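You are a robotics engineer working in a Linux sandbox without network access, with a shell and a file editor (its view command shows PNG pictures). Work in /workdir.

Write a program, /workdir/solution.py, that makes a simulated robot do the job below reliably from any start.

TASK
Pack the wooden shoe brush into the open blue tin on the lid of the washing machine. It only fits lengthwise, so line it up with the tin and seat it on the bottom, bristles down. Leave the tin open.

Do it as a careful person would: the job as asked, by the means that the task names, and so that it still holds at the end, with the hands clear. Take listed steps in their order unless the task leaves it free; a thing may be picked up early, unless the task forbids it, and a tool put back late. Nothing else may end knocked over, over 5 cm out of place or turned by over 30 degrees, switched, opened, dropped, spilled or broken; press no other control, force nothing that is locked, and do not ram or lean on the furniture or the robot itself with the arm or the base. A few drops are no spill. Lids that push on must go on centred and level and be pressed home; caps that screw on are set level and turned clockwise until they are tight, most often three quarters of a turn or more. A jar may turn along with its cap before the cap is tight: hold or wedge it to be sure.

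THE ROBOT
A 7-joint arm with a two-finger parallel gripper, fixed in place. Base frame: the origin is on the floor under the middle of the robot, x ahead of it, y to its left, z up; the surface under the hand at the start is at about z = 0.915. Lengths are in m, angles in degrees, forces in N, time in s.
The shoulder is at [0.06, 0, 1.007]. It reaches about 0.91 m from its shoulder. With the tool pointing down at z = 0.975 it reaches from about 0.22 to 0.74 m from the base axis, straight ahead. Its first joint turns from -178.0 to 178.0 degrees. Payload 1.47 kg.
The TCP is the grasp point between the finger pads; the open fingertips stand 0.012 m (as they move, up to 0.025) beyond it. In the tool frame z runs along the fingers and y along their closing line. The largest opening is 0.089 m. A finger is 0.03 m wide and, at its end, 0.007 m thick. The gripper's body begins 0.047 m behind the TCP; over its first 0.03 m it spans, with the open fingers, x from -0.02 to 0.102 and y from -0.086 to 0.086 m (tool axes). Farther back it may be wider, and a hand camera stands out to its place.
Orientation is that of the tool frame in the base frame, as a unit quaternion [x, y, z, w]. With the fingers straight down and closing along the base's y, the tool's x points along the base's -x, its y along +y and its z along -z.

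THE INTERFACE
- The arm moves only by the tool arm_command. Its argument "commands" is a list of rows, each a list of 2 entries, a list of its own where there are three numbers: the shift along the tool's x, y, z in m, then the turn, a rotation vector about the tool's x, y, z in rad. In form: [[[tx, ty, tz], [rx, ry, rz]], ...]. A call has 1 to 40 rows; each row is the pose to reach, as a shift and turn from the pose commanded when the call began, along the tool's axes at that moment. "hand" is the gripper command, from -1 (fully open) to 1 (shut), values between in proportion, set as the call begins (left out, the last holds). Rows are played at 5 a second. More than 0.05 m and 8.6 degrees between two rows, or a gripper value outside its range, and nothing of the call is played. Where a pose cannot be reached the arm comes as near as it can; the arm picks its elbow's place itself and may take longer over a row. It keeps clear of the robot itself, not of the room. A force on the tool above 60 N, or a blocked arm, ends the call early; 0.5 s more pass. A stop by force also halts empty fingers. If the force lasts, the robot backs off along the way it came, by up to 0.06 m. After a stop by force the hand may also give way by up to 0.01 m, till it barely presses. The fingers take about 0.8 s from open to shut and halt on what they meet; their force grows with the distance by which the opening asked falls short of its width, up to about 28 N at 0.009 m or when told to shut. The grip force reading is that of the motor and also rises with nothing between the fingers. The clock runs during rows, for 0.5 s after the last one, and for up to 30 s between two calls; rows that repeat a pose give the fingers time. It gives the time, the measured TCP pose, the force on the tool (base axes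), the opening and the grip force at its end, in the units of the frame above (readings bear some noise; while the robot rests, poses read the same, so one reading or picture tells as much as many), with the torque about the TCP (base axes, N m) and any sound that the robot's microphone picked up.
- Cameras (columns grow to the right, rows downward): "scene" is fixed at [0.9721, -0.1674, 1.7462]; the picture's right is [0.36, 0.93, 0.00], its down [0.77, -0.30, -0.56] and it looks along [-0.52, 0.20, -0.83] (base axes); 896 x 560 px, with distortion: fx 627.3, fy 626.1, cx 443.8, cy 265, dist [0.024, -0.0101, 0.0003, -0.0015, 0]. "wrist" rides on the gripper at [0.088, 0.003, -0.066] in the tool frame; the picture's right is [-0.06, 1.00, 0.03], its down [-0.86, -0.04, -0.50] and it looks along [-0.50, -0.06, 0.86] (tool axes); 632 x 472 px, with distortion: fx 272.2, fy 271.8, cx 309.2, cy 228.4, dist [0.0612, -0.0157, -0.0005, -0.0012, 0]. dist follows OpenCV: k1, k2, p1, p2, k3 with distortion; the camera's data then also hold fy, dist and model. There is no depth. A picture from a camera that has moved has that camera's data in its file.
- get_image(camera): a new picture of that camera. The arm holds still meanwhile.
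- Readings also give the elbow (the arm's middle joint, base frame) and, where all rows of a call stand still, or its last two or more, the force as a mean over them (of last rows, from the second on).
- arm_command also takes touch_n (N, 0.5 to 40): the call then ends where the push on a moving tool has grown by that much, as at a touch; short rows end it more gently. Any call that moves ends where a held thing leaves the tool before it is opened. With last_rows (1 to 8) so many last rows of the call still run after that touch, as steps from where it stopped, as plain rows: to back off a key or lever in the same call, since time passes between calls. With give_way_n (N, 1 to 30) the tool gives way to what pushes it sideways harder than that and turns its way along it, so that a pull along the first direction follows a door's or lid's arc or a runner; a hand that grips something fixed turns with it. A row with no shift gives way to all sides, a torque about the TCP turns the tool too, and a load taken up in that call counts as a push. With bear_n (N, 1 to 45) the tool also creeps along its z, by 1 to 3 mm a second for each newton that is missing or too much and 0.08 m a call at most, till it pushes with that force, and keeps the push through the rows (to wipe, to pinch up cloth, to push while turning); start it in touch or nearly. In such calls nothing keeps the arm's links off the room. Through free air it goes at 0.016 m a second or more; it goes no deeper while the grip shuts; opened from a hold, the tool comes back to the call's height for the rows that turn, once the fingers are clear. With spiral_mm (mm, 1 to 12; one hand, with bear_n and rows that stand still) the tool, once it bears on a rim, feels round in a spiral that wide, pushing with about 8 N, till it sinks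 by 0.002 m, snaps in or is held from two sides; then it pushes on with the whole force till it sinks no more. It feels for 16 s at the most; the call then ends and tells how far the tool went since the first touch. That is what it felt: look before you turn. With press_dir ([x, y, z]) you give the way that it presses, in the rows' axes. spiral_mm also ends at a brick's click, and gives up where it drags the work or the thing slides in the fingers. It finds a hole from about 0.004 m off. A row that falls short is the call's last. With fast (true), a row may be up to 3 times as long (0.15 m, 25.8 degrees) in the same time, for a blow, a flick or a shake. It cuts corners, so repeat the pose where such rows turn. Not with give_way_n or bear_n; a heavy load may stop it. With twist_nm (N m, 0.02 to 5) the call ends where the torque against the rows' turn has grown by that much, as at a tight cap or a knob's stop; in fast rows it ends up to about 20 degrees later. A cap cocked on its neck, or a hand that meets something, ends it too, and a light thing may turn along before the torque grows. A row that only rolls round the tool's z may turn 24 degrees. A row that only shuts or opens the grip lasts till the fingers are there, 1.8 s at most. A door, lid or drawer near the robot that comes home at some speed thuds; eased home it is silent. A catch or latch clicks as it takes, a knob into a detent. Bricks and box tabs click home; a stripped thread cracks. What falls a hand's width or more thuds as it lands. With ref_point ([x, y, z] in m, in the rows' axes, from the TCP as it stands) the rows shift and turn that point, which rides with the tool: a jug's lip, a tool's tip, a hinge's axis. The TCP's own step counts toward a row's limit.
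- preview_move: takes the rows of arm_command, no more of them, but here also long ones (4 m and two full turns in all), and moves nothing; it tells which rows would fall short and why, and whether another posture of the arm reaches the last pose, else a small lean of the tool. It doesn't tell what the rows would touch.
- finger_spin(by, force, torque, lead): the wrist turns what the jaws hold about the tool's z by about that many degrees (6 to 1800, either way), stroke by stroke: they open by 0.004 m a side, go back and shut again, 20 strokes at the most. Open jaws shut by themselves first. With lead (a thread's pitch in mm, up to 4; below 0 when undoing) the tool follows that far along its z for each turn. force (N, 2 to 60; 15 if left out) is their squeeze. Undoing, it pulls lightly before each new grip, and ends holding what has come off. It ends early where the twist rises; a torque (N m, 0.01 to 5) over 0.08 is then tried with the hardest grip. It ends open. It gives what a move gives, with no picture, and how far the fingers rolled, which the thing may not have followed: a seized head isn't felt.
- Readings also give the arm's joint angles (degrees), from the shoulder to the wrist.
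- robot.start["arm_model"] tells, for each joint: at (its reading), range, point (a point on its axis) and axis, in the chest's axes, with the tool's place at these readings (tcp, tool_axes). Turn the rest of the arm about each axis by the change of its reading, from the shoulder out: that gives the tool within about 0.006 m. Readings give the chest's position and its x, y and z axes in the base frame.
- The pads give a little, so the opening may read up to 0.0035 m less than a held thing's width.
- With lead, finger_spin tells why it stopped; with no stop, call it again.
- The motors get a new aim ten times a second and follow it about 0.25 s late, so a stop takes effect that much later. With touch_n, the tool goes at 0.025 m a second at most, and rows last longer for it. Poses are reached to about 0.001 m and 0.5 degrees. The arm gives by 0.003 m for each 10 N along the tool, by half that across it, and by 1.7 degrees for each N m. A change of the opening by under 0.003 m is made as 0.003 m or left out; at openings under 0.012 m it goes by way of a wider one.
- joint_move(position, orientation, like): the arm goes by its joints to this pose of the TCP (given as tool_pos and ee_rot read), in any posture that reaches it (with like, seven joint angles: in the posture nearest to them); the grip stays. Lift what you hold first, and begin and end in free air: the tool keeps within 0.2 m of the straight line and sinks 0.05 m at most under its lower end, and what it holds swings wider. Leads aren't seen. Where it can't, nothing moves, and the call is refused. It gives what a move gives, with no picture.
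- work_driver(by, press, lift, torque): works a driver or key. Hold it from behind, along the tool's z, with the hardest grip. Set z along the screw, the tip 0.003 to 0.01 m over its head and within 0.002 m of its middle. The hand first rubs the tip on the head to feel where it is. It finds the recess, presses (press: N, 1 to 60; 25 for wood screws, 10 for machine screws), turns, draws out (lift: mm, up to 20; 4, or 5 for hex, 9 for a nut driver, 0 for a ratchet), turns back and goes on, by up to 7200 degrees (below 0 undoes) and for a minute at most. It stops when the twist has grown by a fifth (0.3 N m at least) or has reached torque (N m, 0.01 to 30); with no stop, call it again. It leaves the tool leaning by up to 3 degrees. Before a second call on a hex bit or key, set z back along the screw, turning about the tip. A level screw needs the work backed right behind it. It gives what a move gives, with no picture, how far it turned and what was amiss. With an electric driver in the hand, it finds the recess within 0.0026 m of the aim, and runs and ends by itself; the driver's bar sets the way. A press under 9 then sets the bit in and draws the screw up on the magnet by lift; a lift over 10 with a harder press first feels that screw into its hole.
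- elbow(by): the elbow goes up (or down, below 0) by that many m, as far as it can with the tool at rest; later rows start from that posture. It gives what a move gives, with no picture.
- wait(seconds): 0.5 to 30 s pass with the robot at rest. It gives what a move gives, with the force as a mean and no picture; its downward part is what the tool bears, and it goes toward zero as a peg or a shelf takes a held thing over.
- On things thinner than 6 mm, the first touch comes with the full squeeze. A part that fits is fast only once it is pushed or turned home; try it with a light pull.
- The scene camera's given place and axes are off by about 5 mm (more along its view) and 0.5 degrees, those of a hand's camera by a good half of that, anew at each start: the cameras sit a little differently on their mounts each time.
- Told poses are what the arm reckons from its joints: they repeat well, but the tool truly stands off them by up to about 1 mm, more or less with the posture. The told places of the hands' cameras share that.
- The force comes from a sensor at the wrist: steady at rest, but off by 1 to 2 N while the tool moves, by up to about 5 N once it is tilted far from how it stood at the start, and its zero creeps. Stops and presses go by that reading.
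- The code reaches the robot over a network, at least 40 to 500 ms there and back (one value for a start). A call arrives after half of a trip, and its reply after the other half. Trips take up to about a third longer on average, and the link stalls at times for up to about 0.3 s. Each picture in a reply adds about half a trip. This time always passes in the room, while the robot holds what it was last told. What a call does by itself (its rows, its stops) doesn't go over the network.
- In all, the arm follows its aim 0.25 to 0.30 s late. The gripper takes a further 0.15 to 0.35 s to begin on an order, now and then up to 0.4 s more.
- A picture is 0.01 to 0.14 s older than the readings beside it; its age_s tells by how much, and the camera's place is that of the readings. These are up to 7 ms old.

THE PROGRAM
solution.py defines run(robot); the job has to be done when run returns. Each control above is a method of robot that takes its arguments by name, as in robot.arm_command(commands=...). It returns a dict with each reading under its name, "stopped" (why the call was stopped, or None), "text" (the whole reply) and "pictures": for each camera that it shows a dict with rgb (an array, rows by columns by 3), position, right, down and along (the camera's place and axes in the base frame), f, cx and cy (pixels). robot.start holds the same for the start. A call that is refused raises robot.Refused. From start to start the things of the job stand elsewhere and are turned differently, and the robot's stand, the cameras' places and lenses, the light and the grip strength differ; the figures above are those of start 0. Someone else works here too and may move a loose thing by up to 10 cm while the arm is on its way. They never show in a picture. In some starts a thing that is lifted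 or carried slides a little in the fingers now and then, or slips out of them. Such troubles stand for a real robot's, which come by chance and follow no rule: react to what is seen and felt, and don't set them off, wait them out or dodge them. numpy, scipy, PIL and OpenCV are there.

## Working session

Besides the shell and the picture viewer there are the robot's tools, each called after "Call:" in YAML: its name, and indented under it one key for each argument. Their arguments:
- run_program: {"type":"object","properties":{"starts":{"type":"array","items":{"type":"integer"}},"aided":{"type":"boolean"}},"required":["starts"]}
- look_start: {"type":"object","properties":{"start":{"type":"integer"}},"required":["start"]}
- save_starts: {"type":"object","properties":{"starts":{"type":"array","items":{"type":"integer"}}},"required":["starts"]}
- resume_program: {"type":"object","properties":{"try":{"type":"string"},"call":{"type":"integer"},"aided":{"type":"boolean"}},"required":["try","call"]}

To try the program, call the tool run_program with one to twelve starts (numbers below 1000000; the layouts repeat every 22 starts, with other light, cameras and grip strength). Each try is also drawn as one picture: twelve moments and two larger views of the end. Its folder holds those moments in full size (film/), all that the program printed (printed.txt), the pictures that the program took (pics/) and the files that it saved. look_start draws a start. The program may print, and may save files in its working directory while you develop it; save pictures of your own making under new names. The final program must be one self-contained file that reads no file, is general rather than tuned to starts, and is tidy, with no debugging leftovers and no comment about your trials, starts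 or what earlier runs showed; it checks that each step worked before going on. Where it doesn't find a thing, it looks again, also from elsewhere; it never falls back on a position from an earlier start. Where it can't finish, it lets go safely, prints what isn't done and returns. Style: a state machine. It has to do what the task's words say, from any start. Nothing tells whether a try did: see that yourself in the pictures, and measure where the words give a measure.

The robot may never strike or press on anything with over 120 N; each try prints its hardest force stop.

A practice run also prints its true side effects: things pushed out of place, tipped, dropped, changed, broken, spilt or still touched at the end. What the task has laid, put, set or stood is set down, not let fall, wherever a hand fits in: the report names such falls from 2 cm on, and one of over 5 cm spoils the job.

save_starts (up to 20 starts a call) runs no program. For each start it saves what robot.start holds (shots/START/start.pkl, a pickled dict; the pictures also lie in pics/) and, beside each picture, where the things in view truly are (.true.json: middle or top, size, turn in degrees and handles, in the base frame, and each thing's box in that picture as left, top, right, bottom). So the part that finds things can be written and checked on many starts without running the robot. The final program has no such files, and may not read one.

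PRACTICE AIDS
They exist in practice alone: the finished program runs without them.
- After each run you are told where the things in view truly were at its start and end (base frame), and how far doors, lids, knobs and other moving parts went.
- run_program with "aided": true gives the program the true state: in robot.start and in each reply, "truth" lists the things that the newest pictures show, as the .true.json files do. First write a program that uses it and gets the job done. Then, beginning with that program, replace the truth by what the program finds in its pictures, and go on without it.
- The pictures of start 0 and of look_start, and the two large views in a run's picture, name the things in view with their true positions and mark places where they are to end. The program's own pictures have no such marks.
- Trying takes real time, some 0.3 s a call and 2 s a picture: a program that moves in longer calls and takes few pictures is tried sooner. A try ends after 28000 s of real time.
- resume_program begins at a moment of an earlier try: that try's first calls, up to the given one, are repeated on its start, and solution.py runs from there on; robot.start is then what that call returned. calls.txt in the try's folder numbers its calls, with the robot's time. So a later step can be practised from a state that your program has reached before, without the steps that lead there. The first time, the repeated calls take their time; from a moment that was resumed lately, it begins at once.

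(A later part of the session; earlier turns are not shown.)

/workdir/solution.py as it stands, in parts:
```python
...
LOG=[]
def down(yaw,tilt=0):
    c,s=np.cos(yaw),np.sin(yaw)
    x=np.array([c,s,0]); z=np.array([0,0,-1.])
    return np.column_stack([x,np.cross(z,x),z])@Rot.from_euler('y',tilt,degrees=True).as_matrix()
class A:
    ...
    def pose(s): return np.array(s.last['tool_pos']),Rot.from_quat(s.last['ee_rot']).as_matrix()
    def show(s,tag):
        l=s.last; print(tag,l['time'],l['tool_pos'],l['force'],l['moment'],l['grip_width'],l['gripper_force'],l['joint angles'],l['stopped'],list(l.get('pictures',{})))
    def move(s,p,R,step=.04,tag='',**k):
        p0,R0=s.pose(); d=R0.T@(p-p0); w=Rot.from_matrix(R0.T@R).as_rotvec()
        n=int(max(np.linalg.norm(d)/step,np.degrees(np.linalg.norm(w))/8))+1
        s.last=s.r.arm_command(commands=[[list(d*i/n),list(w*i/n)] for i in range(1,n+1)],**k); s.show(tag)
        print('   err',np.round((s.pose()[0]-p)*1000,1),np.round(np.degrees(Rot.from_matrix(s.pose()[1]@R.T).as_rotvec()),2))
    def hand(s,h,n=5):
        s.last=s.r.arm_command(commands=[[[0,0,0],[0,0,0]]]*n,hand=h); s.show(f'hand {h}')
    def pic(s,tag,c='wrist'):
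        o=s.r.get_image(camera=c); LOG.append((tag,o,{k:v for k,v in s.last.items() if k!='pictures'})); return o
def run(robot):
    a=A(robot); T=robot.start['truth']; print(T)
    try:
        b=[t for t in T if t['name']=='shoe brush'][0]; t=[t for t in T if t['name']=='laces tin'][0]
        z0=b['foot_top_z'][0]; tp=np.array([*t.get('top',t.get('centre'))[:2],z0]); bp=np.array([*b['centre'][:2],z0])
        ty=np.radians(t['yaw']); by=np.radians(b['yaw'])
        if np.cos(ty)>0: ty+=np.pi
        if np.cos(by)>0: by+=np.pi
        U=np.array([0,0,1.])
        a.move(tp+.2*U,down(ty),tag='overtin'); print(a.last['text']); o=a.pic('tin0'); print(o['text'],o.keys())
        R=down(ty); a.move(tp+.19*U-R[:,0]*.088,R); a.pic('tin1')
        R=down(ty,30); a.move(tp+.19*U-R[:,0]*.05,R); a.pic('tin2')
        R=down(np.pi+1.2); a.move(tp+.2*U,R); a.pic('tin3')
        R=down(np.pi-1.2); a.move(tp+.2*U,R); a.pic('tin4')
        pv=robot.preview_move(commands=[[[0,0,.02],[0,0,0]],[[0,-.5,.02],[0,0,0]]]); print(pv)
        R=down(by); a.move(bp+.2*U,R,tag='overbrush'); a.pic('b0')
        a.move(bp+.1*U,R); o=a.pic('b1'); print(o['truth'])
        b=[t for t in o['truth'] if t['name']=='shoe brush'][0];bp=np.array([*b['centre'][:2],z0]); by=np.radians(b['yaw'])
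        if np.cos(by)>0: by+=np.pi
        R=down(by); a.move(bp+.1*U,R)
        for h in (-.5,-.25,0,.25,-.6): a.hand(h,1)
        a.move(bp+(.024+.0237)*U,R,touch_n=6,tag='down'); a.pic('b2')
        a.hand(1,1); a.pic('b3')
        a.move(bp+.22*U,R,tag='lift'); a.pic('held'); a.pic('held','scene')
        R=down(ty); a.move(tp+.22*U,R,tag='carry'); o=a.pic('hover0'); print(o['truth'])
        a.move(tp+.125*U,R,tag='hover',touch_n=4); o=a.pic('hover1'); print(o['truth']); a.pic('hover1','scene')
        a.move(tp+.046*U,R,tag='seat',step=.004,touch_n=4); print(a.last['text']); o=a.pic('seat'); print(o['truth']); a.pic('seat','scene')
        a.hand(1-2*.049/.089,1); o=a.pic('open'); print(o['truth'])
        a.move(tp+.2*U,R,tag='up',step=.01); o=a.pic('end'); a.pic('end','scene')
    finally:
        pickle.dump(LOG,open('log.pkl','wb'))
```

View /workdir/m.png

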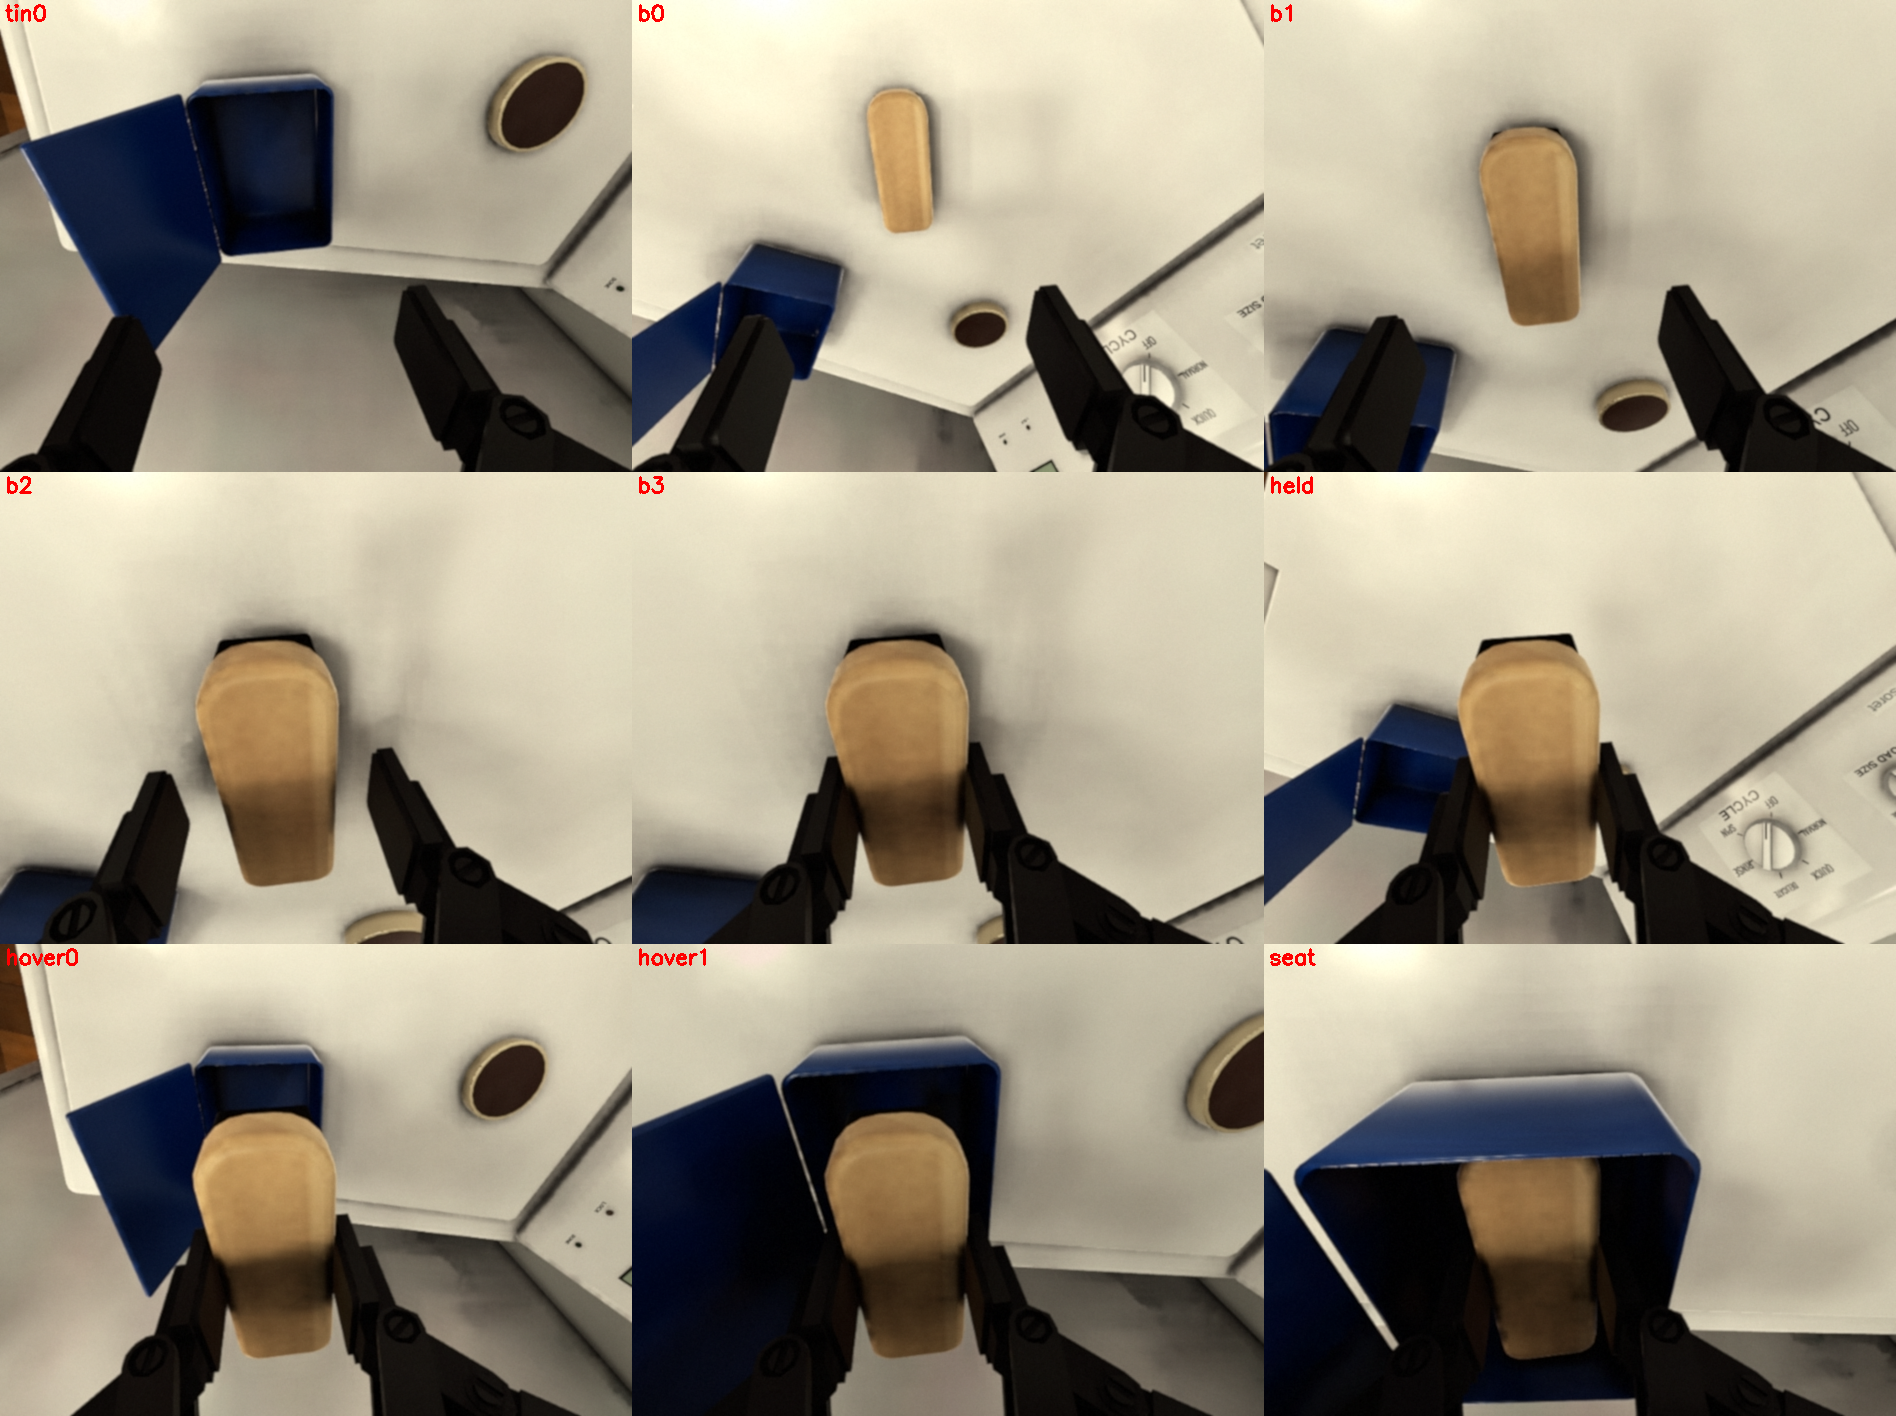

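View /workdir/m2.png

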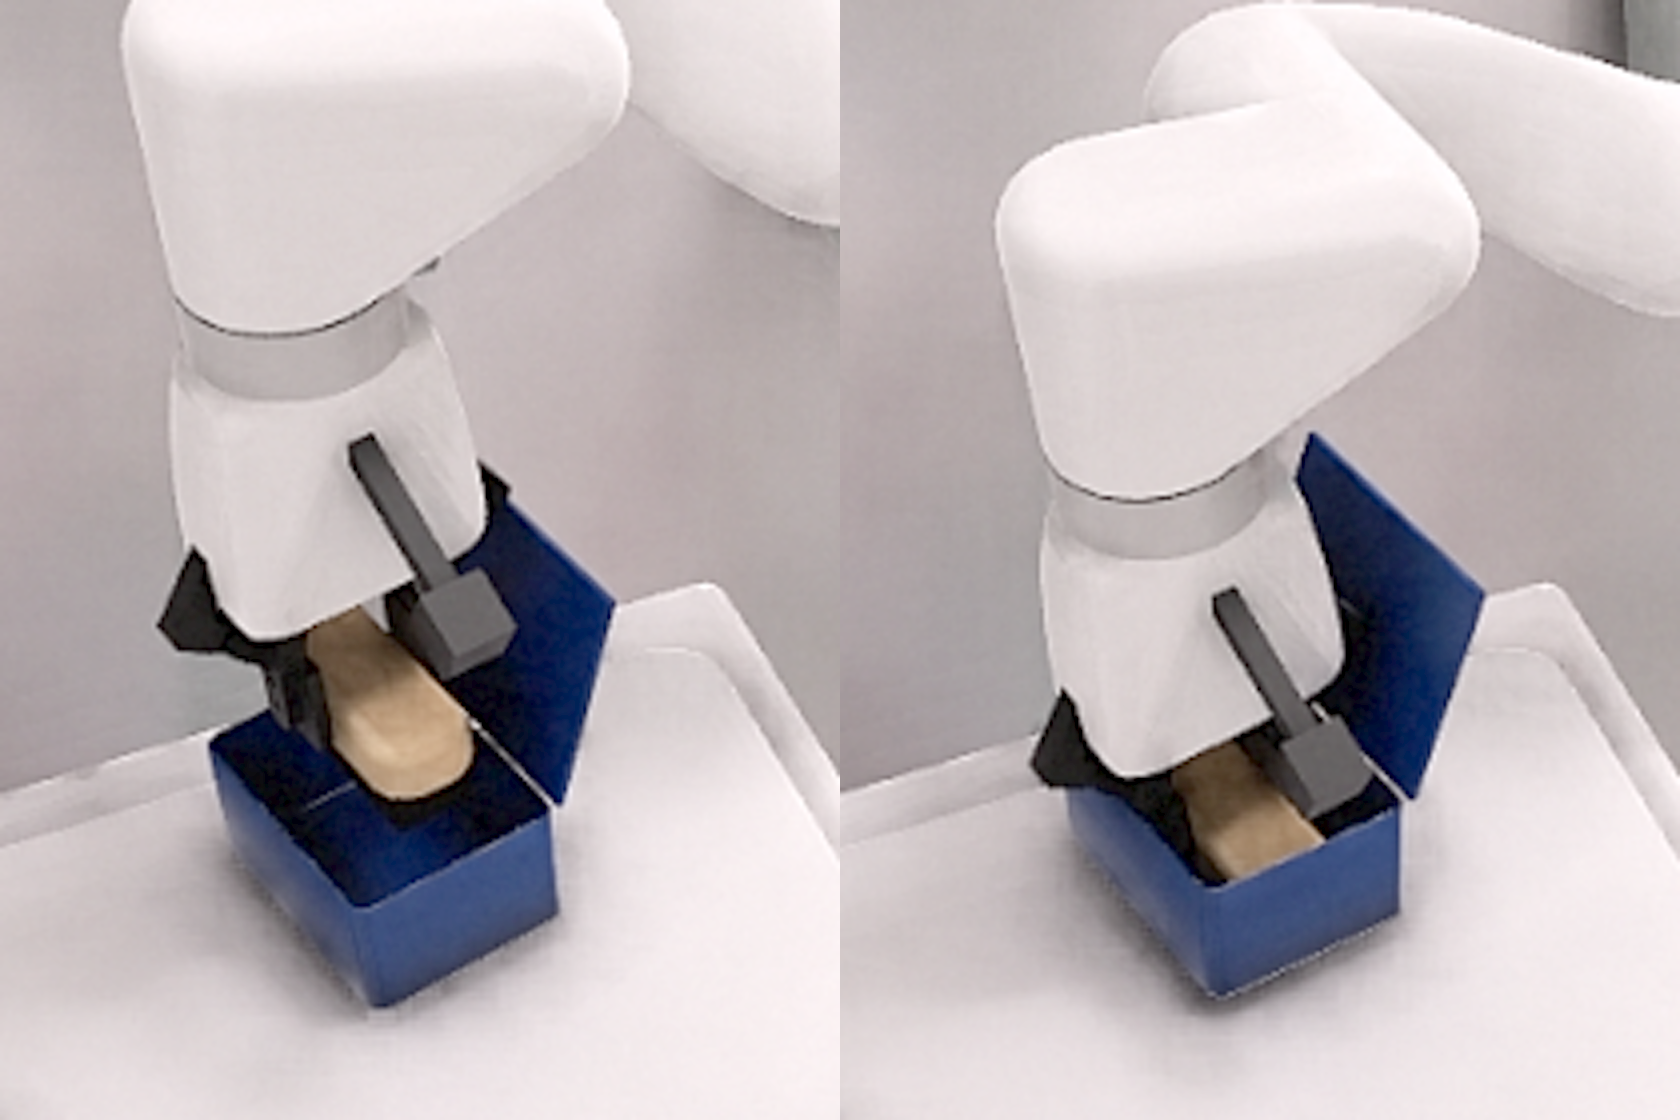

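```bash
cd /workdir; python3 - <<'E'
s=open('solution.py').read()
s=s[:s.index('def run(robot)')]
s=s.replace("""print(tag,l['time'],l['tool_pos'],l['force'],l['moment'],l['grip_width'],l['gripper_force'],l['joint angles'],l['stopped'],list(l.get('pictures',{})))""","""tag and print(tag,l['tool_pos'],l['force'],l['grip_width'],l['joint angles'],(l['stopped'] or '')[:40])""")
s=s.replace("        print('   err'","        tag and print('   err'")
s+='''    def jm(s,p,R,tag=''):
        az=np.degrees(np.arctan2(p[1],p[0]-.06)); yaw=np.degrees(np.arctan2(R[1,0],R[0,0]))
        s.last=s.r.joint_move(position=list(p),orientation=list(Rot.from_matrix(R).as_quat()),like=[az,20,0,70,0,100,(az-yaw+180)%360-180]); s.show(tag)
        print('   err',np.round((s.pose()[0]-p)*1000,1),np.round(np.degrees(Rot.from_matrix(s.pose()[1]@R.T).as_rotvec()),2))
    def th(s,n): return [t for t in s.last['truth'] if t['name']==n and 'centre' in t][0]
U=np.array([0,0,1.])
'''
open('base.py','w').write(s)
s+='''
def run(robot):
    a=A(robot); T=robot.start['truth']
    try:
        b=[t for t in T if t['name']=='shoe brush'][0]; t=[t for t in T if t['name']=='laces tin'][0]
        z0=b['foot_top_z'][0]; tp=np.array([*t.get('top',t.get('centre'))[:2],z0])
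        ty=np.radians(t['yaw'])
        a.jm(np.array([.42,0,1.2]),down(0),'home')
        al=ty if np.cos(ty)>0 else ty+np.pi
        a.move(tp+.2*U,down(al),tag='over'); a.pic('tin0')
        a.hand(1-2*.046/.089,1)
        def tin():
            t=a.th('laces tin'); y=np.radians(t['yaw']); return np.array([*t['centre'][:2],z0]),y,np.array([np.cos(y),np.sin(y),0]),np.array([-np.sin(y),np.cos(y),0])
        for h,offs in ((.068,(-.004,0,.003,.006,.009)),(.055,(-.008,-.004,0,.003,.006)),(.042,(-.008,-.005,-.002,0))):
            c,y,ex,ey=tin(); h0=np.array(a.th('laces tin lid')['handles'][0])
            a.move(c+ey*offs[0]+U*.11,down(al))
            for o in offs:
                a.move(c+ey*o+U*(h+.023),down(al),step=.004)
                p=a.pose()[0]; print('knuckle',h,'tcp y,z',round((p-c)@ey*1e3,1),round((p[2]-z0)*1e3,1),'handle moved',round((np.array(a.th('laces tin lid')['handles'][0])-h0)@ey*1e3,1),'tilt',a.th('laces tin')['tilt'],round((tin()[0]-c)@ey*1e3,1),a.last['grip_width'],a.last['force'])
            a.move(c+ey*offs[0]+U*.11,down(al),step=.005)
        c,y,ex,ey=tin(); a.move(c+U*.2,down(al)); R=down(y-np.pi/2); a.move(c+U*.2,R,tag='turned')
        sg=1
        for h in (.054,.054,.045,.045,.036,.036,.028,.028,.02,.02):
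            c,y,ex,ey=tin(); R=down(y-np.pi/2)
            a.move(c+U*(h+.023),R,step=.02)
            for d in (.031,.034):
                a.move(c+sg*ex*(d-(.054-h)*.3)+U*(h+.023),R,step=.003)
                p=a.pose()[0]; print('finger',h,sg,'z',round((p[2]-z0)*1e3,1),'centre-to-tcp',round(sg*(p-tin()[0])@ex*1e3,1),'moved',round(sg*(tin()[0]-c)@ex*1e3,1),'tilt',a.th('laces tin')['tilt'],a.th('laces tin')['yaw'],a.last['grip_width'],a.last['force'])
            a.move(tin()[0]+U*(h+.023),R,step=.005)
            sg=-sg
        a.move(c+U*.2,R,tag='end')
    finally:
        pickle.dump(LOG,open('log.pkl','wb'))
'''
open('solution.py','w').write(s)
E
```

```text
(no output)
```

Call:
run_program:
  starts: [4,6]
  aided: true

```text
start 4: the program ran to its end; ended at 104 s after 67 calls; force stops 0; side effects: none; picture: runs/004_start4/film.png
truly, at the start (base frame, m): shoe brush middle [0.686, 0.12, 0.939], turned -127.0 degrees; laces tin top [0.532, 0.029, 0.921], turned 138.0 degrees; laces tin lid middle [0.491, -0.017, 1.026], turned to 110.0 degrees (shut 0.0, open 110.0)
truly, at the end (base frame, m): shoe brush middle [0.686, 0.12, 0.939], turned -127.0 degrees; laces tin top [0.517, 0.011, 0.921], turned 138.0 degrees; laces tin lid middle [0.475, -0.035, 1.026], turned to 110.0 degrees (shut 0.0, open 110.0); laces tin middle [0.517, 0.011, 0.949], turned 138.0 degrees; washer lid middle [0.665, -0.003, 0.913], turned to -0.0 degrees (shut 0.0, open 100.0); open polish tin middle [0.762, -0.048, 0.926], turned 5.0 degrees
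truly, parts that move: laces tin lid turns from 0 (shut) to 110 (open) degrees: 110 at the start, 110 to 110 on the way, 110 at the end; washer lid turns from 0 (shut) to 100 (open) degrees: -0 at the start, -0 to -0 on the way, -0 at the end
le moved 7.8 tilt 2 3.6 0.046 [0.4, 0.4, -0.1]
knuckle 0.055 tcp y,z 6.5 77.7 handle moved 12.0 tilt 3 6.4 0.046 [-0.1, 0.5, -0.1]
knuckle 0.042 tcp y,z -10.2 74.4 handle moved -2.8 tilt 1 -1.4 0.0464 [-4.0, 1.7, 12.7]
knuckle 0.042 tcp y,z -8.3 74.1 handle moved 0.1 tilt 0 -0.7 0.0464 [-1.6, 5.8, 25.0]
knuckle 0.042 tcp y,z 2.5 53.2 handle moved 39.8 tilt 0 39.0 0.0491 [-0.5, -0.1, 3.6]
knuckle 0.042 tcp y,z 0.7 64.4 handle moved 32.6 tilt 0 32.6 0.048 [-1.4, -0.7, 2.9]
turned [0.5152, 0.0108, 1.1188] [0.0, 0.2, -0.3] 0.046 [0.1, -3.6, 1.2, 96.0, 0.1, 87.6, -46.8] 
   err [-0.8 -0.2 -0.2] [0.   0.   0.16]
finger 0.054 1 z 77.1 centre-to-tcp 26.2 moved 5.0 tilt 0 138.0 0.046 [-0.2, 0.2, 0.0]
finger 0.054 1 z 76.9 centre-to-tcp 26.6 moved 7.1 tilt 0 138.0 0.046 [0.1, -0.1, 0.3]
finger 0.054 -1 z 76.9 centre-to-tcp 26.2 moved 5.0 tilt 0 138.0 0.046 [-0.7, 0.6, 0.4]
finger 0.054 -1 z 77.3 centre-to-tcp 27.1 moved 6.4 tilt 0 138.0 0.046 [-0.2, 0.7, 0.1]
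finger 0.045 1 z 67.9 centre-to-tcp 20.3 moved 8.5 tilt 0 139.0 0.046 [0.0, 0.1, -0.3]
finger 0.045 1 z 68.0 centre-to-tcp 20.0 moved 10.6 tilt 0 139.0 0.046 [0.6, 0.2, 0.1]
finger 0.045 -1 z 67.0 centre-to-tcp 19.6 moved 8.6 tilt 0 139.0 0.046 [-0.3, 0.4, -0.3]
finger 0.045 -1 z 68.6 centre-to-tcp 20.0 moved 11.4 tilt 0 138.0 0.046 [-0.2, 0.8, 0.2]
finger 0.036 1 z 58.7 centre-to-tcp 20.1 moved 5.6 tilt 0 139.0 0.046 [-0.1, 0.5, -0.1]
finger 0.036 1 z 59.3 centre-to-tcp 20.3 moved 7.8 tilt 0 139.0 0.046 [0.2, 0.1, -0.1]
finger 0.036 -1 z 59.3 centre-to-tcp 19.4 moved 6.4 tilt 0 138.0 0.046 [0.1, 0.5, 0.2]
finger 0.036 -1 z 59.3 centre-to-tcp 19.2 moved 8.6 tilt 0 138.0 0.046 [-0.3, 0.8, 0.0]
finger 0.028 1 z 50.6 centre-to-tcp 20.3 moved 2.2 tilt 0 139.0 0.046 [0.2, 0.1, 0.4]
finger 0.028 1 z 51.4 centre-to-tcp 20.7 moved 6.4 tilt 0 139.0 0.046 [0.1, 0.1, 0.2]
finger 0.028 -1 z 50.7 centre-to-tcp 20.5 moved 2.8 tilt 0 138.0 0.046 [-0.5, 0.4, -0.2]
finger 0.028 -1 z 51.0 centre-to-tcp 19.6 moved 6.4 tilt 0 138.0 0.0456 [-0.6, 0.6, 0.3]
finger 0.02 1 z 43.2 centre-to-tcp 19.8 moved 0.7 tilt 0 138.0 0.046 [0.3, -0.1, 0.4]
finger 0.02 1 z 43.2 centre-to-tcp 20.2 moved 3.6 tilt 0 138.0 0.046 [0.0, -0.4, 0.6]
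finger 0.02 -1 z 43.3 centre-to-tcp 19.1 moved 1.4 tilt 0 138.0 0.046 [-0.2, 0.0, -0.4]
finger 0.02 -1 z 43.3 centre-to-tcp 19.5 moved 4.2 tilt 0 138.0 0.046 [-0.5, 0.5, 0.3]
end [0.5143, 0.0141, 1.1191] [-0.2, -0.2, -0.8] 0.046 [0.7, -3.8, 0.8, 96.2, 0.3, 87.6, -46.8] 
   err [0.3 0.1 0.1] [ 0.26 -0.01  0.41]

start 6: the program ran to its end; ended at 109 s after 67 calls; force stops 0; side effects: none; picture: runs/004_start6/film.png
truly, at the start (base frame, m): shoe brush middle [0.723, 0.155, 0.954], turned -152.0 degrees; laces tin top [0.528, 0.054, 0.936], turned 92.0 degrees; laces tin lid middle [0.466, 0.052, 1.041], turned to 110.0 degrees (shut 0.0, open 110.0); laces tin middle [0.528, 0.054, 0.964], turned 92.0 degrees; washer lid middle [0.65, -0.043, 0.929], turned to -0.0 degrees (shut 0.0, open 100.0)
truly, at the end (base frame, m): shoe brush middle [0.723, 0.155, 0.954], turned -152.0 degrees; laces tin top [0.501, 0.058, 0.936], turned 93.0 degrees; laces tin lid middle [0.438, 0.055, 1.041], turned to 110.0 degrees (shut 0.0, open 110.0); laces tin middle [0.501, 0.058, 0.964], turned 93.0 degrees; washer lid middle [0.65, -0.043, 0.929], turned to -0.0 degrees (shut 0.0, open 100.0); open polish tin middle [0.742, -0.017, 0.941], turned 1.0 degrees
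truly, parts that move: laces tin lid turns from 0 (shut) to 110 (open) degrees: 110 at the start, 110 to 110 on the way, 110 at the end; washer lid turns from 0 (shut) to 100 (open) degrees: -0 at the start, -0 to -0 on the way, -0 at the end; washer load size knob turns from 0 (shut) to 120 (open) degrees: 60 at the start, 60 to 60 on the way, 60 at the end; washer cycle dial turns from 0 (shut) to 275 (open) degrees: 0 at the start, 0 to 0 on the way, 0 at the end; washer temperature knob turns from 0 (shut) to 120 (open) degrees: 0 at the start, 0 to 0 on the way, 0 at the end
dle moved 7.0 tilt 0 8.0 0.046 [0.3, 0.0, 0.0]
knuckle 0.055 tcp y,z 5.6 78.8 handle moved 9.0 tilt 0 10.0 0.046 [0.4, 0.0, -0.1]
knuckle 0.042 tcp y,z -10.7 74.0 handle moved -3.0 tilt 0 -3.0 0.0465 [-0.1, 0.6, 12.6]
knuckle 0.042 tcp y,z -8.6 74.0 handle moved -1.0 tilt 0 -1.0 0.0467 [2.5, 0.4, 23.9]
knuckle 0.042 tcp y,z 3.8 49.5 handle moved 40.9 tilt 0 41.0 0.0495 [0.1, -0.5, 3.6]
knuckle 0.042 tcp y,z 0.4 64.7 handle moved 31.0 tilt 0 31.0 0.048 [-0.2, 0.1, 2.8]
turned [0.4996, 0.0539, 1.1341] [0.1, 0.0, -0.3] 0.0455 [1.3, -5.2, 5.2, 95.2, 0.6, 90.4, 4.3] 
   err [ 0.6 -0.1  0.1] [0.11 0.35 0.18]
finger 0.054 1 z 76.7 centre-to-tcp 25.7 moved 6.0 tilt 0 92.0 0.0455 [-0.1, 0.0, -0.2]
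finger 0.054 1 z 76.5 centre-to-tcp 25.7 moved 8.0 tilt 0 92.0 0.0455 [-0.1, -0.1, -0.1]
finger 0.054 -1 z 76.7 centre-to-tcp 27.3 moved 4.0 tilt 0 92.0 0.0455 [0.1, 0.3, -0.3]
finger 0.054 -1 z 77.1 centre-to-tcp 27.7 moved 6.0 tilt 0 92.0 0.0455 [0.0, 0.2, 0.0]
finger 0.045 1 z 68.7 centre-to-tcp 19.9 moved 9.0 tilt 0 93.0 0.0455 [0.1, -0.1, -0.2]
finger 0.045 1 z 68.0 centre-to-tcp 19.8 moved 11.0 tilt 0 93.0 0.0455 [-0.1, 0.1, 0.0]
finger 0.045 -1 z 67.8 centre-to-tcp 21.0 moved 7.0 tilt 0 92.0 0.0455 [0.0, 0.5, -0.1]
finger 0.045 -1 z 68.0 centre-to-tcp 20.4 moved 11.0 tilt 0 92.0 0.0455 [0.1, 0.6, -0.2]
finger 0.036 1 z 59.2 centre-to-tcp 19.3 moved 7.0 tilt 0 93.0 0.0455 [-0.1, 0.1, 0.0]
finger 0.036 1 z 59.2 centre-to-tcp 19.7 moved 9.0 tilt 0 93.0 0.0455 [-0.1, 0.1, -0.1]
finger 0.036 -1 z 59.5 centre-to-tcp 20.1 moved 6.0 tilt 0 93.0 0.0455 [-0.1, 0.3, -0.1]
finger 0.036 -1 z 59.7 centre-to-tcp 20.6 moved 8.0 tilt 0 92.0 0.0455 [0.2, 0.3, -0.1]
finger 0.028 1 z 50.7 centre-to-tcp 19.5 moved 4.0 tilt 0 93.0 0.0455 [-0.1, -0.2, 0.0]
finger 0.028 1 z 51.8 centre-to-tcp 19.1 moved 7.0 tilt 0 93.0 0.0455 [0.0, 0.3, 0.1]
finger 0.028 -1 z 51.3 centre-to-tcp 20.6 moved 3.0 tilt 0 92.0 0.0455 [-0.1, 0.3, -0.2]
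finger 0.028 -1 z 51.1 centre-to-tcp 20.2 moved 6.0 tilt 0 93.0 0.0455 [-0.1, 0.5, -0.2]
finger 0.02 1 z 42.8 centre-to-tcp 18.7 moved 2.0 tilt 0 93.0 0.0455 [0.0, 0.2, -0.2]
finger 0.02 1 z 42.9 centre-to-tcp 19.3 moved 4.0 tilt 0 93.0 0.0455 [0.0, 0.2, -0.2]
finger 0.02 -1 z 43.0 centre-to-tcp 20.3 moved 1.0 tilt 0 93.0 0.0455 [-0.3, 0.4, 0.0]
finger 0.02 -1 z 43.0 centre-to-tcp 20.2 moved 3.0 tilt 0 93.0 0.0455 [0.0, 0.4, -0.1]
end [0.5, 0.0607, 1.1337] [-0.1, 0.4, -0.3] 0.0455 [2.1, -5.3, 5.3, 95.4, 0.7, 89.9, 4.7] 
   err [ 0.  -0.3 -0.3] [ 0.23  0.01 -0.48]
```

```bash
cd /workdir; cat runs/004_start*/printed.txt
```

```text
home [0.42, -0.0, 1.2005] [-0.2, 0.2, -0.4] 0.0889 [0.2, -17.1, -0.3, 95.5, 0.1, 101.6, 0.0] 
   err [ 0.  -0.   0.5] [ 0.23  0.   -0.11]
over [0.5319, 0.0294, 1.1192] [0.3, 0.4, 0.2] 0.0889 [-1.4, -0.1, 5.0, 92.0, -0.2, 88.1, 45.4] 
   err [-0.1  0.4  0.2] [-0.15 -0.07  0.16]
hand -0.03370786516853941 [0.5317, 0.0288, 1.1184] [0.2, 0.1, -0.3] 0.046 [-1.4, -0.3, 5.0, 92.4, -0.1, 87.8, 45.3] 
knuckle 0.068 tcp y,z -4.3 91.0 handle moved 0.0 tilt 0 0.0 0.046 [-0.2, -0.1, -0.2]
knuckle 0.068 tcp y,z 0.4 91.2 handle moved 0.7 tilt 0 0.0 0.046 [0.0, 0.6, 0.1]
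knuckle 0.068 tcp y,z 3.0 90.9 handle moved 2.8 tilt 1 1.4 0.046 [0.0, 0.2, -0.3]
knuckle 0.068 tcp y,z 6.2 91.0 handle moved 6.4 tilt 1 2.8 0.046 [0.4, 0.1, 0.0]
knuckle 0.068 tcp y,z 9.2 90.9 handle moved 8.5 tilt 2 4.2 0.046 [0.2, 0.1, -0.2]
knuckle 0.055 tcp y,z -8.1 77.4 handle moved 0.0 tilt 0 0.0 0.046 [-0.1, -0.2, -0.1]
knuckle 0.055 tcp y,z -3.7 78.8 handle moved 0.0 tilt 0 0.0 0.046 [0.0, 0.1, -0.3]
knuckle 0.055 tcp y,z -0.4 77.6 handle moved 2.8 tilt 1 1.4 0.046 [0.4, 0.2, 0.2]
knuckle 0.055 tcp y,z 3.2 77.6 handle moved 7.8 tilt 2 3.6 0.046 [0.4, 0.4, -0.1]
knuckle 0.055 tcp y,z 6.5 77.7 handle moved 12.0 tilt 3 6.4 0.046 [-0.1, 0.5, -0.1]
knuckle 0.042 tcp y,z -10.2 74.4 handle moved -2.8 tilt 1 -1.4 0.0464 [-4.0, 1.7, 12.7]
knuckle 0.042 tcp y,z -8.3 74.1 handle moved 0.1 tilt 0 -0.7 0.0464 [-1.6, 5.8, 25.0]
knuckle 0.042 tcp y,z 2.5 53.2 handle moved 39.8 tilt 0 39.0 0.0491 [-0.5, -0.1, 3.6]
knuckle 0.042 tcp y,z 0.7 64.4 handle moved 32.6 tilt 0 32.6 0.048 [-1.4, -0.7, 2.9]
turned [0.5152, 0.0108, 1.1188] [0.0, 0.2, -0.3] 0.046 [0.1, -3.6, 1.2, 96.0, 0.1, 87.6, -46.8] 
   err [-0.8 -0.2 -0.2] [0.   0.   0.16]
finger 0.054 1 z 77.1 centre-to-tcp 26.2 moved 5.0 tilt 0 138.0 0.046 [-0.2, 0.2, 0.0]
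finger 0.054 1 z 76.9 centre-to-tcp 26.6 moved 7.1 tilt 0 138.0 0.046 [0.1, -0.1, 0.3]
finger 0.054 -1 z 76.9 centre-to-tcp 26.2 moved 5.0 tilt 0 138.0 0.046 [-0.7, 0.6, 0.4]
finger 0.054 -1 z 77.3 centre-to-tcp 27.1 moved 6.4 tilt 0 138.0 0.046 [-0.2, 0.7, 0.1]
finger 0.045 1 z 67.9 centre-to-tcp 20.3 moved 8.5 tilt 0 139.0 0.046 [0.0, 0.1, -0.3]
finger 0.045 1 z 68.0 centre-to-tcp 20.0 moved 10.6 tilt 0 139.0 0.046 [0.6, 0.2, 0.1]
finger 0.045 -1 z 67.0 centre-to-tcp 19.6 moved 8.6 tilt 0 139.0 0.046 [-0.3, 0.4, -0.3]
finger 0.045 -1 z 68.6 centre-to-tcp 20.0 moved 11.4 tilt 0 138.0 0.046 [-0.2, 0.8, 0.2]
finger 0.036 1 z 58.7 centre-to-tcp 20.1 moved 5.6 tilt 0 139.0 0.046 [-0.1, 0.5, -0.1]
finger 0.036 1 z 59.3 centre-to-tcp 20.3 moved 7.8 tilt 0 139.0 0.046 [0.2, 0.1, -0.1]
finger 0.036 -1 z 59.3 centre-to-tcp 19.4 moved 6.4 tilt 0 138.0 0.046 [0.1, 0.5, 0.2]
finger 0.036 -1 z 59.3 centre-to-tcp 19.2 moved 8.6 tilt 0 138.0 0.046 [-0.3, 0.8, 0.0]
finger 0.028 1 z 50.6 centre-to-tcp 20.3 moved 2.2 tilt 0 139.0 0.046 [0.2, 0.1, 0.4]
finger 0.028 1 z 51.4 centre-to-tcp 20.7 moved 6.4 tilt 0 139.0 0.046 [0.1, 0.1, 0.2]
finger 0.028 -1 z 50.7 centre-to-tcp 20.5 moved 2.8 tilt 0 138.0 0.046 [-0.5, 0.4, -0.2]
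finger 0.028 -1 z 51.0 centre-to-tcp 19.6 moved 6.4 tilt 0 138.0 0.0456 [-0.6, 0.6, 0.3]
finger 0.02 1 z 43.2 centre-to-tcp 19.8 moved 0.7 tilt 0 138.0 0.046 [0.3, -0.1, 0.4]
finger 0.02 1 z 43.2 centre-to-tcp 20.2 moved 3.6 tilt 0 138.0 0.046 [0.0, -0.4, 0.6]
finger 0.02 -1 z 43.3 centre-to-tcp 19.1 moved 1.4 tilt 0 138.0 0.046 [-0.2, 0.0, -0.4]
finger 0.02 -1 z 43.3 centre-to-tcp 19.5 moved 4.2 tilt 0 138.0 0.046 [-0.5, 0.5, 0.3]
end [0.5143, 0.0141, 1.1191] [-0.2, -0.2, -0.8] 0.046 [0.7, -3.8, 0.8, 96.2, 0.3, 87.6, -46.8] 
   err [0.3 0.1 0.1] [ 0.26 -0.01  0.41]
home [0.42, 0.0, 1.1998] [0.1, 0.1, 0.1] 0.0887 [0.3, -17.0, -0.2, 95.5, -0.1, 101.7, 0.4] 
   err [ 0.   0.  -0.2] [ 0.    0.11 -0.34]
over [0.5278, 0.0546, 1.1344] [-0.1, -0.2, 0.1] 0.0887 [-3.1, 0.2, 9.8, 89.2, -0.1, 90.6, 94.5] 
   err [-0.2  0.6  0.4] [ 0.   -0.16  0.19]
hand -0.03370786516853941 [0.5276, 0.0544, 1.1341] [-0.1, -0.2, 0.0] 0.046 [-3.1, 0.1, 9.7, 89.3, 0.0, 90.5, 94.3] 
knuckle 0.068 tcp y,z -4.1 90.7 handle moved 0.0 tilt 0 0.0 0.046 [0.1, -0.1, 0.1]
knuckle 0.068 tcp y,z 0.7 91.2 handle moved 0.0 tilt 0 0.0 0.046 [0.2, -0.2, 0.1]
knuckle 0.068 tcp y,z 2.3 91.3 handle moved 2.0 tilt 0 2.0 0.046 [0.0, -0.1, -0.1]
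knuckle 0.068 tcp y,z 6.4 90.3 handle moved 7.0 tilt 0 7.0 0.046 [0.0, -0.2, 0.3]
knuckle 0.068 tcp y,z 8.6 90.7 handle moved 9.0 tilt 0 8.0 0.046 [0.0, -0.1, -0.2]
knuckle 0.055 tcp y,z -7.9 77.7 handle moved 0.0 tilt 0 0.0 0.046 [0.1, 0.0, 0.0]
knuckle 0.055 tcp y,z -3.2 79.0 handle moved 0.0 tilt 0 1.0 0.046 [0.2, 0.0, 0.0]
knuckle 0.055 tcp y,z -0.6 77.6 handle moved 2.0 tilt 0 3.0 0.046 [0.6, 0.0, 0.0]
knuckle 0.055 tcp y,z 3.2 77.2 handle moved 7.0 tilt 0 8.0 0.046 [0.3, 0.0, 0.0]
knuckle 0.055 tcp y,z 5.6 78.8 handle moved 9.0 tilt 0 10.0 0.046 [0.4, 0.0, -0.1]
knuckle 0.042 tcp y,z -10.7 74.0 handle moved -3.0 tilt 0 -3.0 0.0465 [-0.1, 0.6, 12.6]
knuckle 0.042 tcp y,z -8.6 74.0 handle moved -1.0 tilt 0 -1.0 0.0467 [2.5, 0.4, 23.9]
knuckle 0.042 tcp y,z 3.8 49.5 handle moved 40.9 tilt 0 41.0 0.0495 [0.1, -0.5, 3.6]
knuckle 0.042 tcp y,z 0.4 64.7 handle moved 31.0 tilt 0 31.0 0.048 [-0.2, 0.1, 2.8]
turned [0.4996, 0.0539, 1.1341] [0.1, 0.0, -0.3] 0.0455 [1.3, -5.2, 5.2, 95.2, 0.6, 90.4, 4.3] 
   err [ 0.6 -0.1  0.1] [0.11 0.35 0.18]
finger 0.054 1 z 76.7 centre-to-tcp 25.7 moved 6.0 tilt 0 92.0 0.0455 [-0.1, 0.0, -0.2]
finger 0.054 1 z 76.5 centre-to-tcp 25.7 moved 8.0 tilt 0 92.0 0.0455 [-0.1, -0.1, -0.1]
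finger 0.054 -1 z 76.7 centre-to-tcp 27.3 moved 4.0 tilt 0 92.0 0.0455 [0.1, 0.3, -0.3]
finger 0.054 -1 z 77.1 centre-to-tcp 27.7 moved 6.0 tilt 0 92.0 0.0455 [0.0, 0.2, 0.0]
finger 0.045 1 z 68.7 centre-to-tcp 19.9 moved 9.0 tilt 0 93.0 0.0455 [0.1, -0.1, -0.2]
finger 0.045 1 z 68.0 centre-to-tcp 19.8 moved 11.0 tilt 0 93.0 0.0455 [-0.1, 0.1, 0.0]
finger 0.045 -1 z 67.8 centre-to-tcp 21.0 moved 7.0 tilt 0 92.0 0.0455 [0.0, 0.5, -0.1]
finger 0.045 -1 z 68.0 centre-to-tcp 20.4 moved 11.0 tilt 0 92.0 0.0455 [0.1, 0.6, -0.2]
finger 0.036 1 z 59.2 centre-to-tcp 19.3 moved 7.0 tilt 0 93.0 0.0455 [-0.1, 0.1, 0.0]
finger 0.036 1 z 59.2 centre-to-tcp 19.7 moved 9.0 tilt 0 93.0 0.0455 [-0.1, 0.1, -0.1]
finger 0.036 -1 z 59.5 centre-to-tcp 20.1 moved 6.0 tilt 0 93.0 0.0455 [-0.1, 0.3, -0.1]
finger 0.036 -1 z 59.7 centre-to-tcp 20.6 moved 8.0 tilt 0 92.0 0.0455 [0.2, 0.3, -0.1]
finger 0.028 1 z 50.7 centre-to-tcp 19.5 moved 4.0 tilt 0 93.0 0.0455 [-0.1, -0.2, 0.0]
finger 0.028 1 z 51.8 centre-to-tcp 19.1 moved 7.0 tilt 0 93.0 0.0455 [0.0, 0.3, 0.1]
finger 0.028 -1 z 51.3 centre-to-tcp 20.6 moved 3.0 tilt 0 92.0 0.0455 [-0.1, 0.3, -0.2]
finger 0.028 -1 z 51.1 centre-to-tcp 20.2 moved 6.0 tilt 0 93.0 0.0455 [-0.1, 0.5, -0.2]
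finger 0.02 1 z 42.8 centre-to-tcp 18.7 moved 2.0 tilt 0 93.0 0.0455 [0.0, 0.2, -0.2]
finger 0.02 1 z 42.9 centre-to-tcp 19.3 moved 4.0 tilt 0 93.0 0.0455 [0.0, 0.2, -0.2]
finger 0.02 -1 z 43.0 centre-to-tcp 20.3 moved 1.0 tilt 0 93.0 0.0455 [-0.3, 0.4, 0.0]
finger 0.02 -1 z 43.0 centre-to-tcp 20.2 moved 3.0 tilt 0 93.0 0.0455 [0.0, 0.4, -0.1]
end [0.5, 0.0607, 1.1337] [-0.1, 0.4, -0.3] 0.0455 [2.1, -5.3, 5.3, 95.4, 0.7, 89.9, 4.7] 
   err [ 0.  -0.3 -0.3] [ 0.23  0.01 -0.48]
```

```bash
cd /workdir; cp base.py solution.py; cat >> solution.py <<'E'
def run(robot):
    a=A(robot); T=robot.start['truth']
    try:
        b=[t for t in T if t['name']=='shoe brush'][0]; t=[t for t in T if t['name']=='laces tin'][0]
        z0=b['foot_top_z'][0]; tp=np.array([*t.get('top',t.get('centre'))[:2],z0])
        out=lambda y: y if np.cos(y)>0 else y+np.pi
        al=out(np.radians(t['yaw']))
        a.jm(np.array([.42,0,1.2]),down(0),'home')
        a.move(tp+.2*U,down(al),tag='over'); a.pic('tin0')
        def obj(n):
            t=a.th(n); y=np.radians(t['yaw']); return np.array([*t['centre'][:2],z0]),y,np.array([np.cos(y),np.sin(y),0]),np.array([-np.sin(y),np.cos(y),0])
        tin=lambda: obj('laces tin')
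        bp=np.array([*b['centre'][:2],z0]); by=np.radians(b['yaw'])
        a.move(bp*[.9,1,1]+.19*U,down(out(by))); a.pic('b0')
        for k in range(3):
            bp,by,_,_=obj('shoe brush'); R=down(out(by))
            a.move(bp+.1*U,R,hand=-.6); a.pic('b1')
            a.move(bp+.0477*U,R,touch_n=6,tag='down'); a.pic('b2')
            if np.linalg.norm(obj('shoe brush')[0]-bp)<.002: break
            a.move(bp+.1*U,R)
        a.hand(1,1); a.move(bp+.1*U,R); a.pic('held'); a.move(bp*[.8,1,1]+.22*U,R)
        c,y,ex,ey=tin(); a.move(c+.22*U,down(al)); a.pic('hover0')
        def at(dx,o,h,lean=11.5):
            R=Rot.from_rotvec(ex*np.radians(lean)).as_matrix()@down(out(y))
            return c+ex*dx+ey*o+U*h-R[:,2]*.0237,R
        def rep(tag):
            b=a.th('shoe brush'); t=a.th('laces tin'); p=a.pose()[0]
            print(tag,'tcp-tin',np.round([(p-tin()[0])@ex*1e3,(p-tin()[0])@ey*1e3,(p[2]-z0)*1e3],1),'brush-tin',np.round((obj('shoe brush')[0]-tin()[0])@ex*1e3,1),'foot',round(b['foot_top_z'][0]-z0,3),b['yaw'],b['tilt'],'tin moved',np.round([(tin()[0]-c)@ex*1e3,(tin()[0]-c)@ey*1e3],1),t['yaw'],t['tilt'],a.last['force'],a.last['moment'],a.last['grip_width'],bool(a.last['stopped']))
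        for dx in (0,.001,-.001,.002,-.002,.003,-.003,.005,-.005,.007):
            c,y,ex,ey=tin()
            a.move(*at(dx,0,.1)); a.move(*at(dx,0,.1)); 
            if dx==0: a.pic('hover1')
            a.move(*at(dx,.001,.055),step=.004,touch_n=3); rep(f'dx {dx}')
            if dx==0 and not a.last['stopped']:
                for d in (.004,.0055,-.003,-.0045,.003,.0045,-.003):
                    a.move(*at(d,.001,.055),step=.002); rep(f'  push {d}')
                a.move(*at(-.002,.001,.055),step=.002)
            p,R=a.pose(); a.move(p+U*.045,R,step=.008)
        c,y,ex,ey=tin()
        a.move(*at(0,0,.1)); a.move(*at(0,0,.055),step=.004,touch_n=3); a.move(*at(0,.004,.024),step=.003,touch_n=3); rep('seat'); a.pic('seat'); a.pic('seat','scene')
        a.hand(1-2*.047/.089,1); rep('open')
        p,R=a.pose(); a.move(p-R[:,2]*.04,R,step=.005); rep('out')
        a.move(c+.16*U,down(al)); rep('end'); a.pic('end')
    finally:
        pickle.dump(LOG,open('log.pkl','wb'))
E
```

```text
(no output)
```

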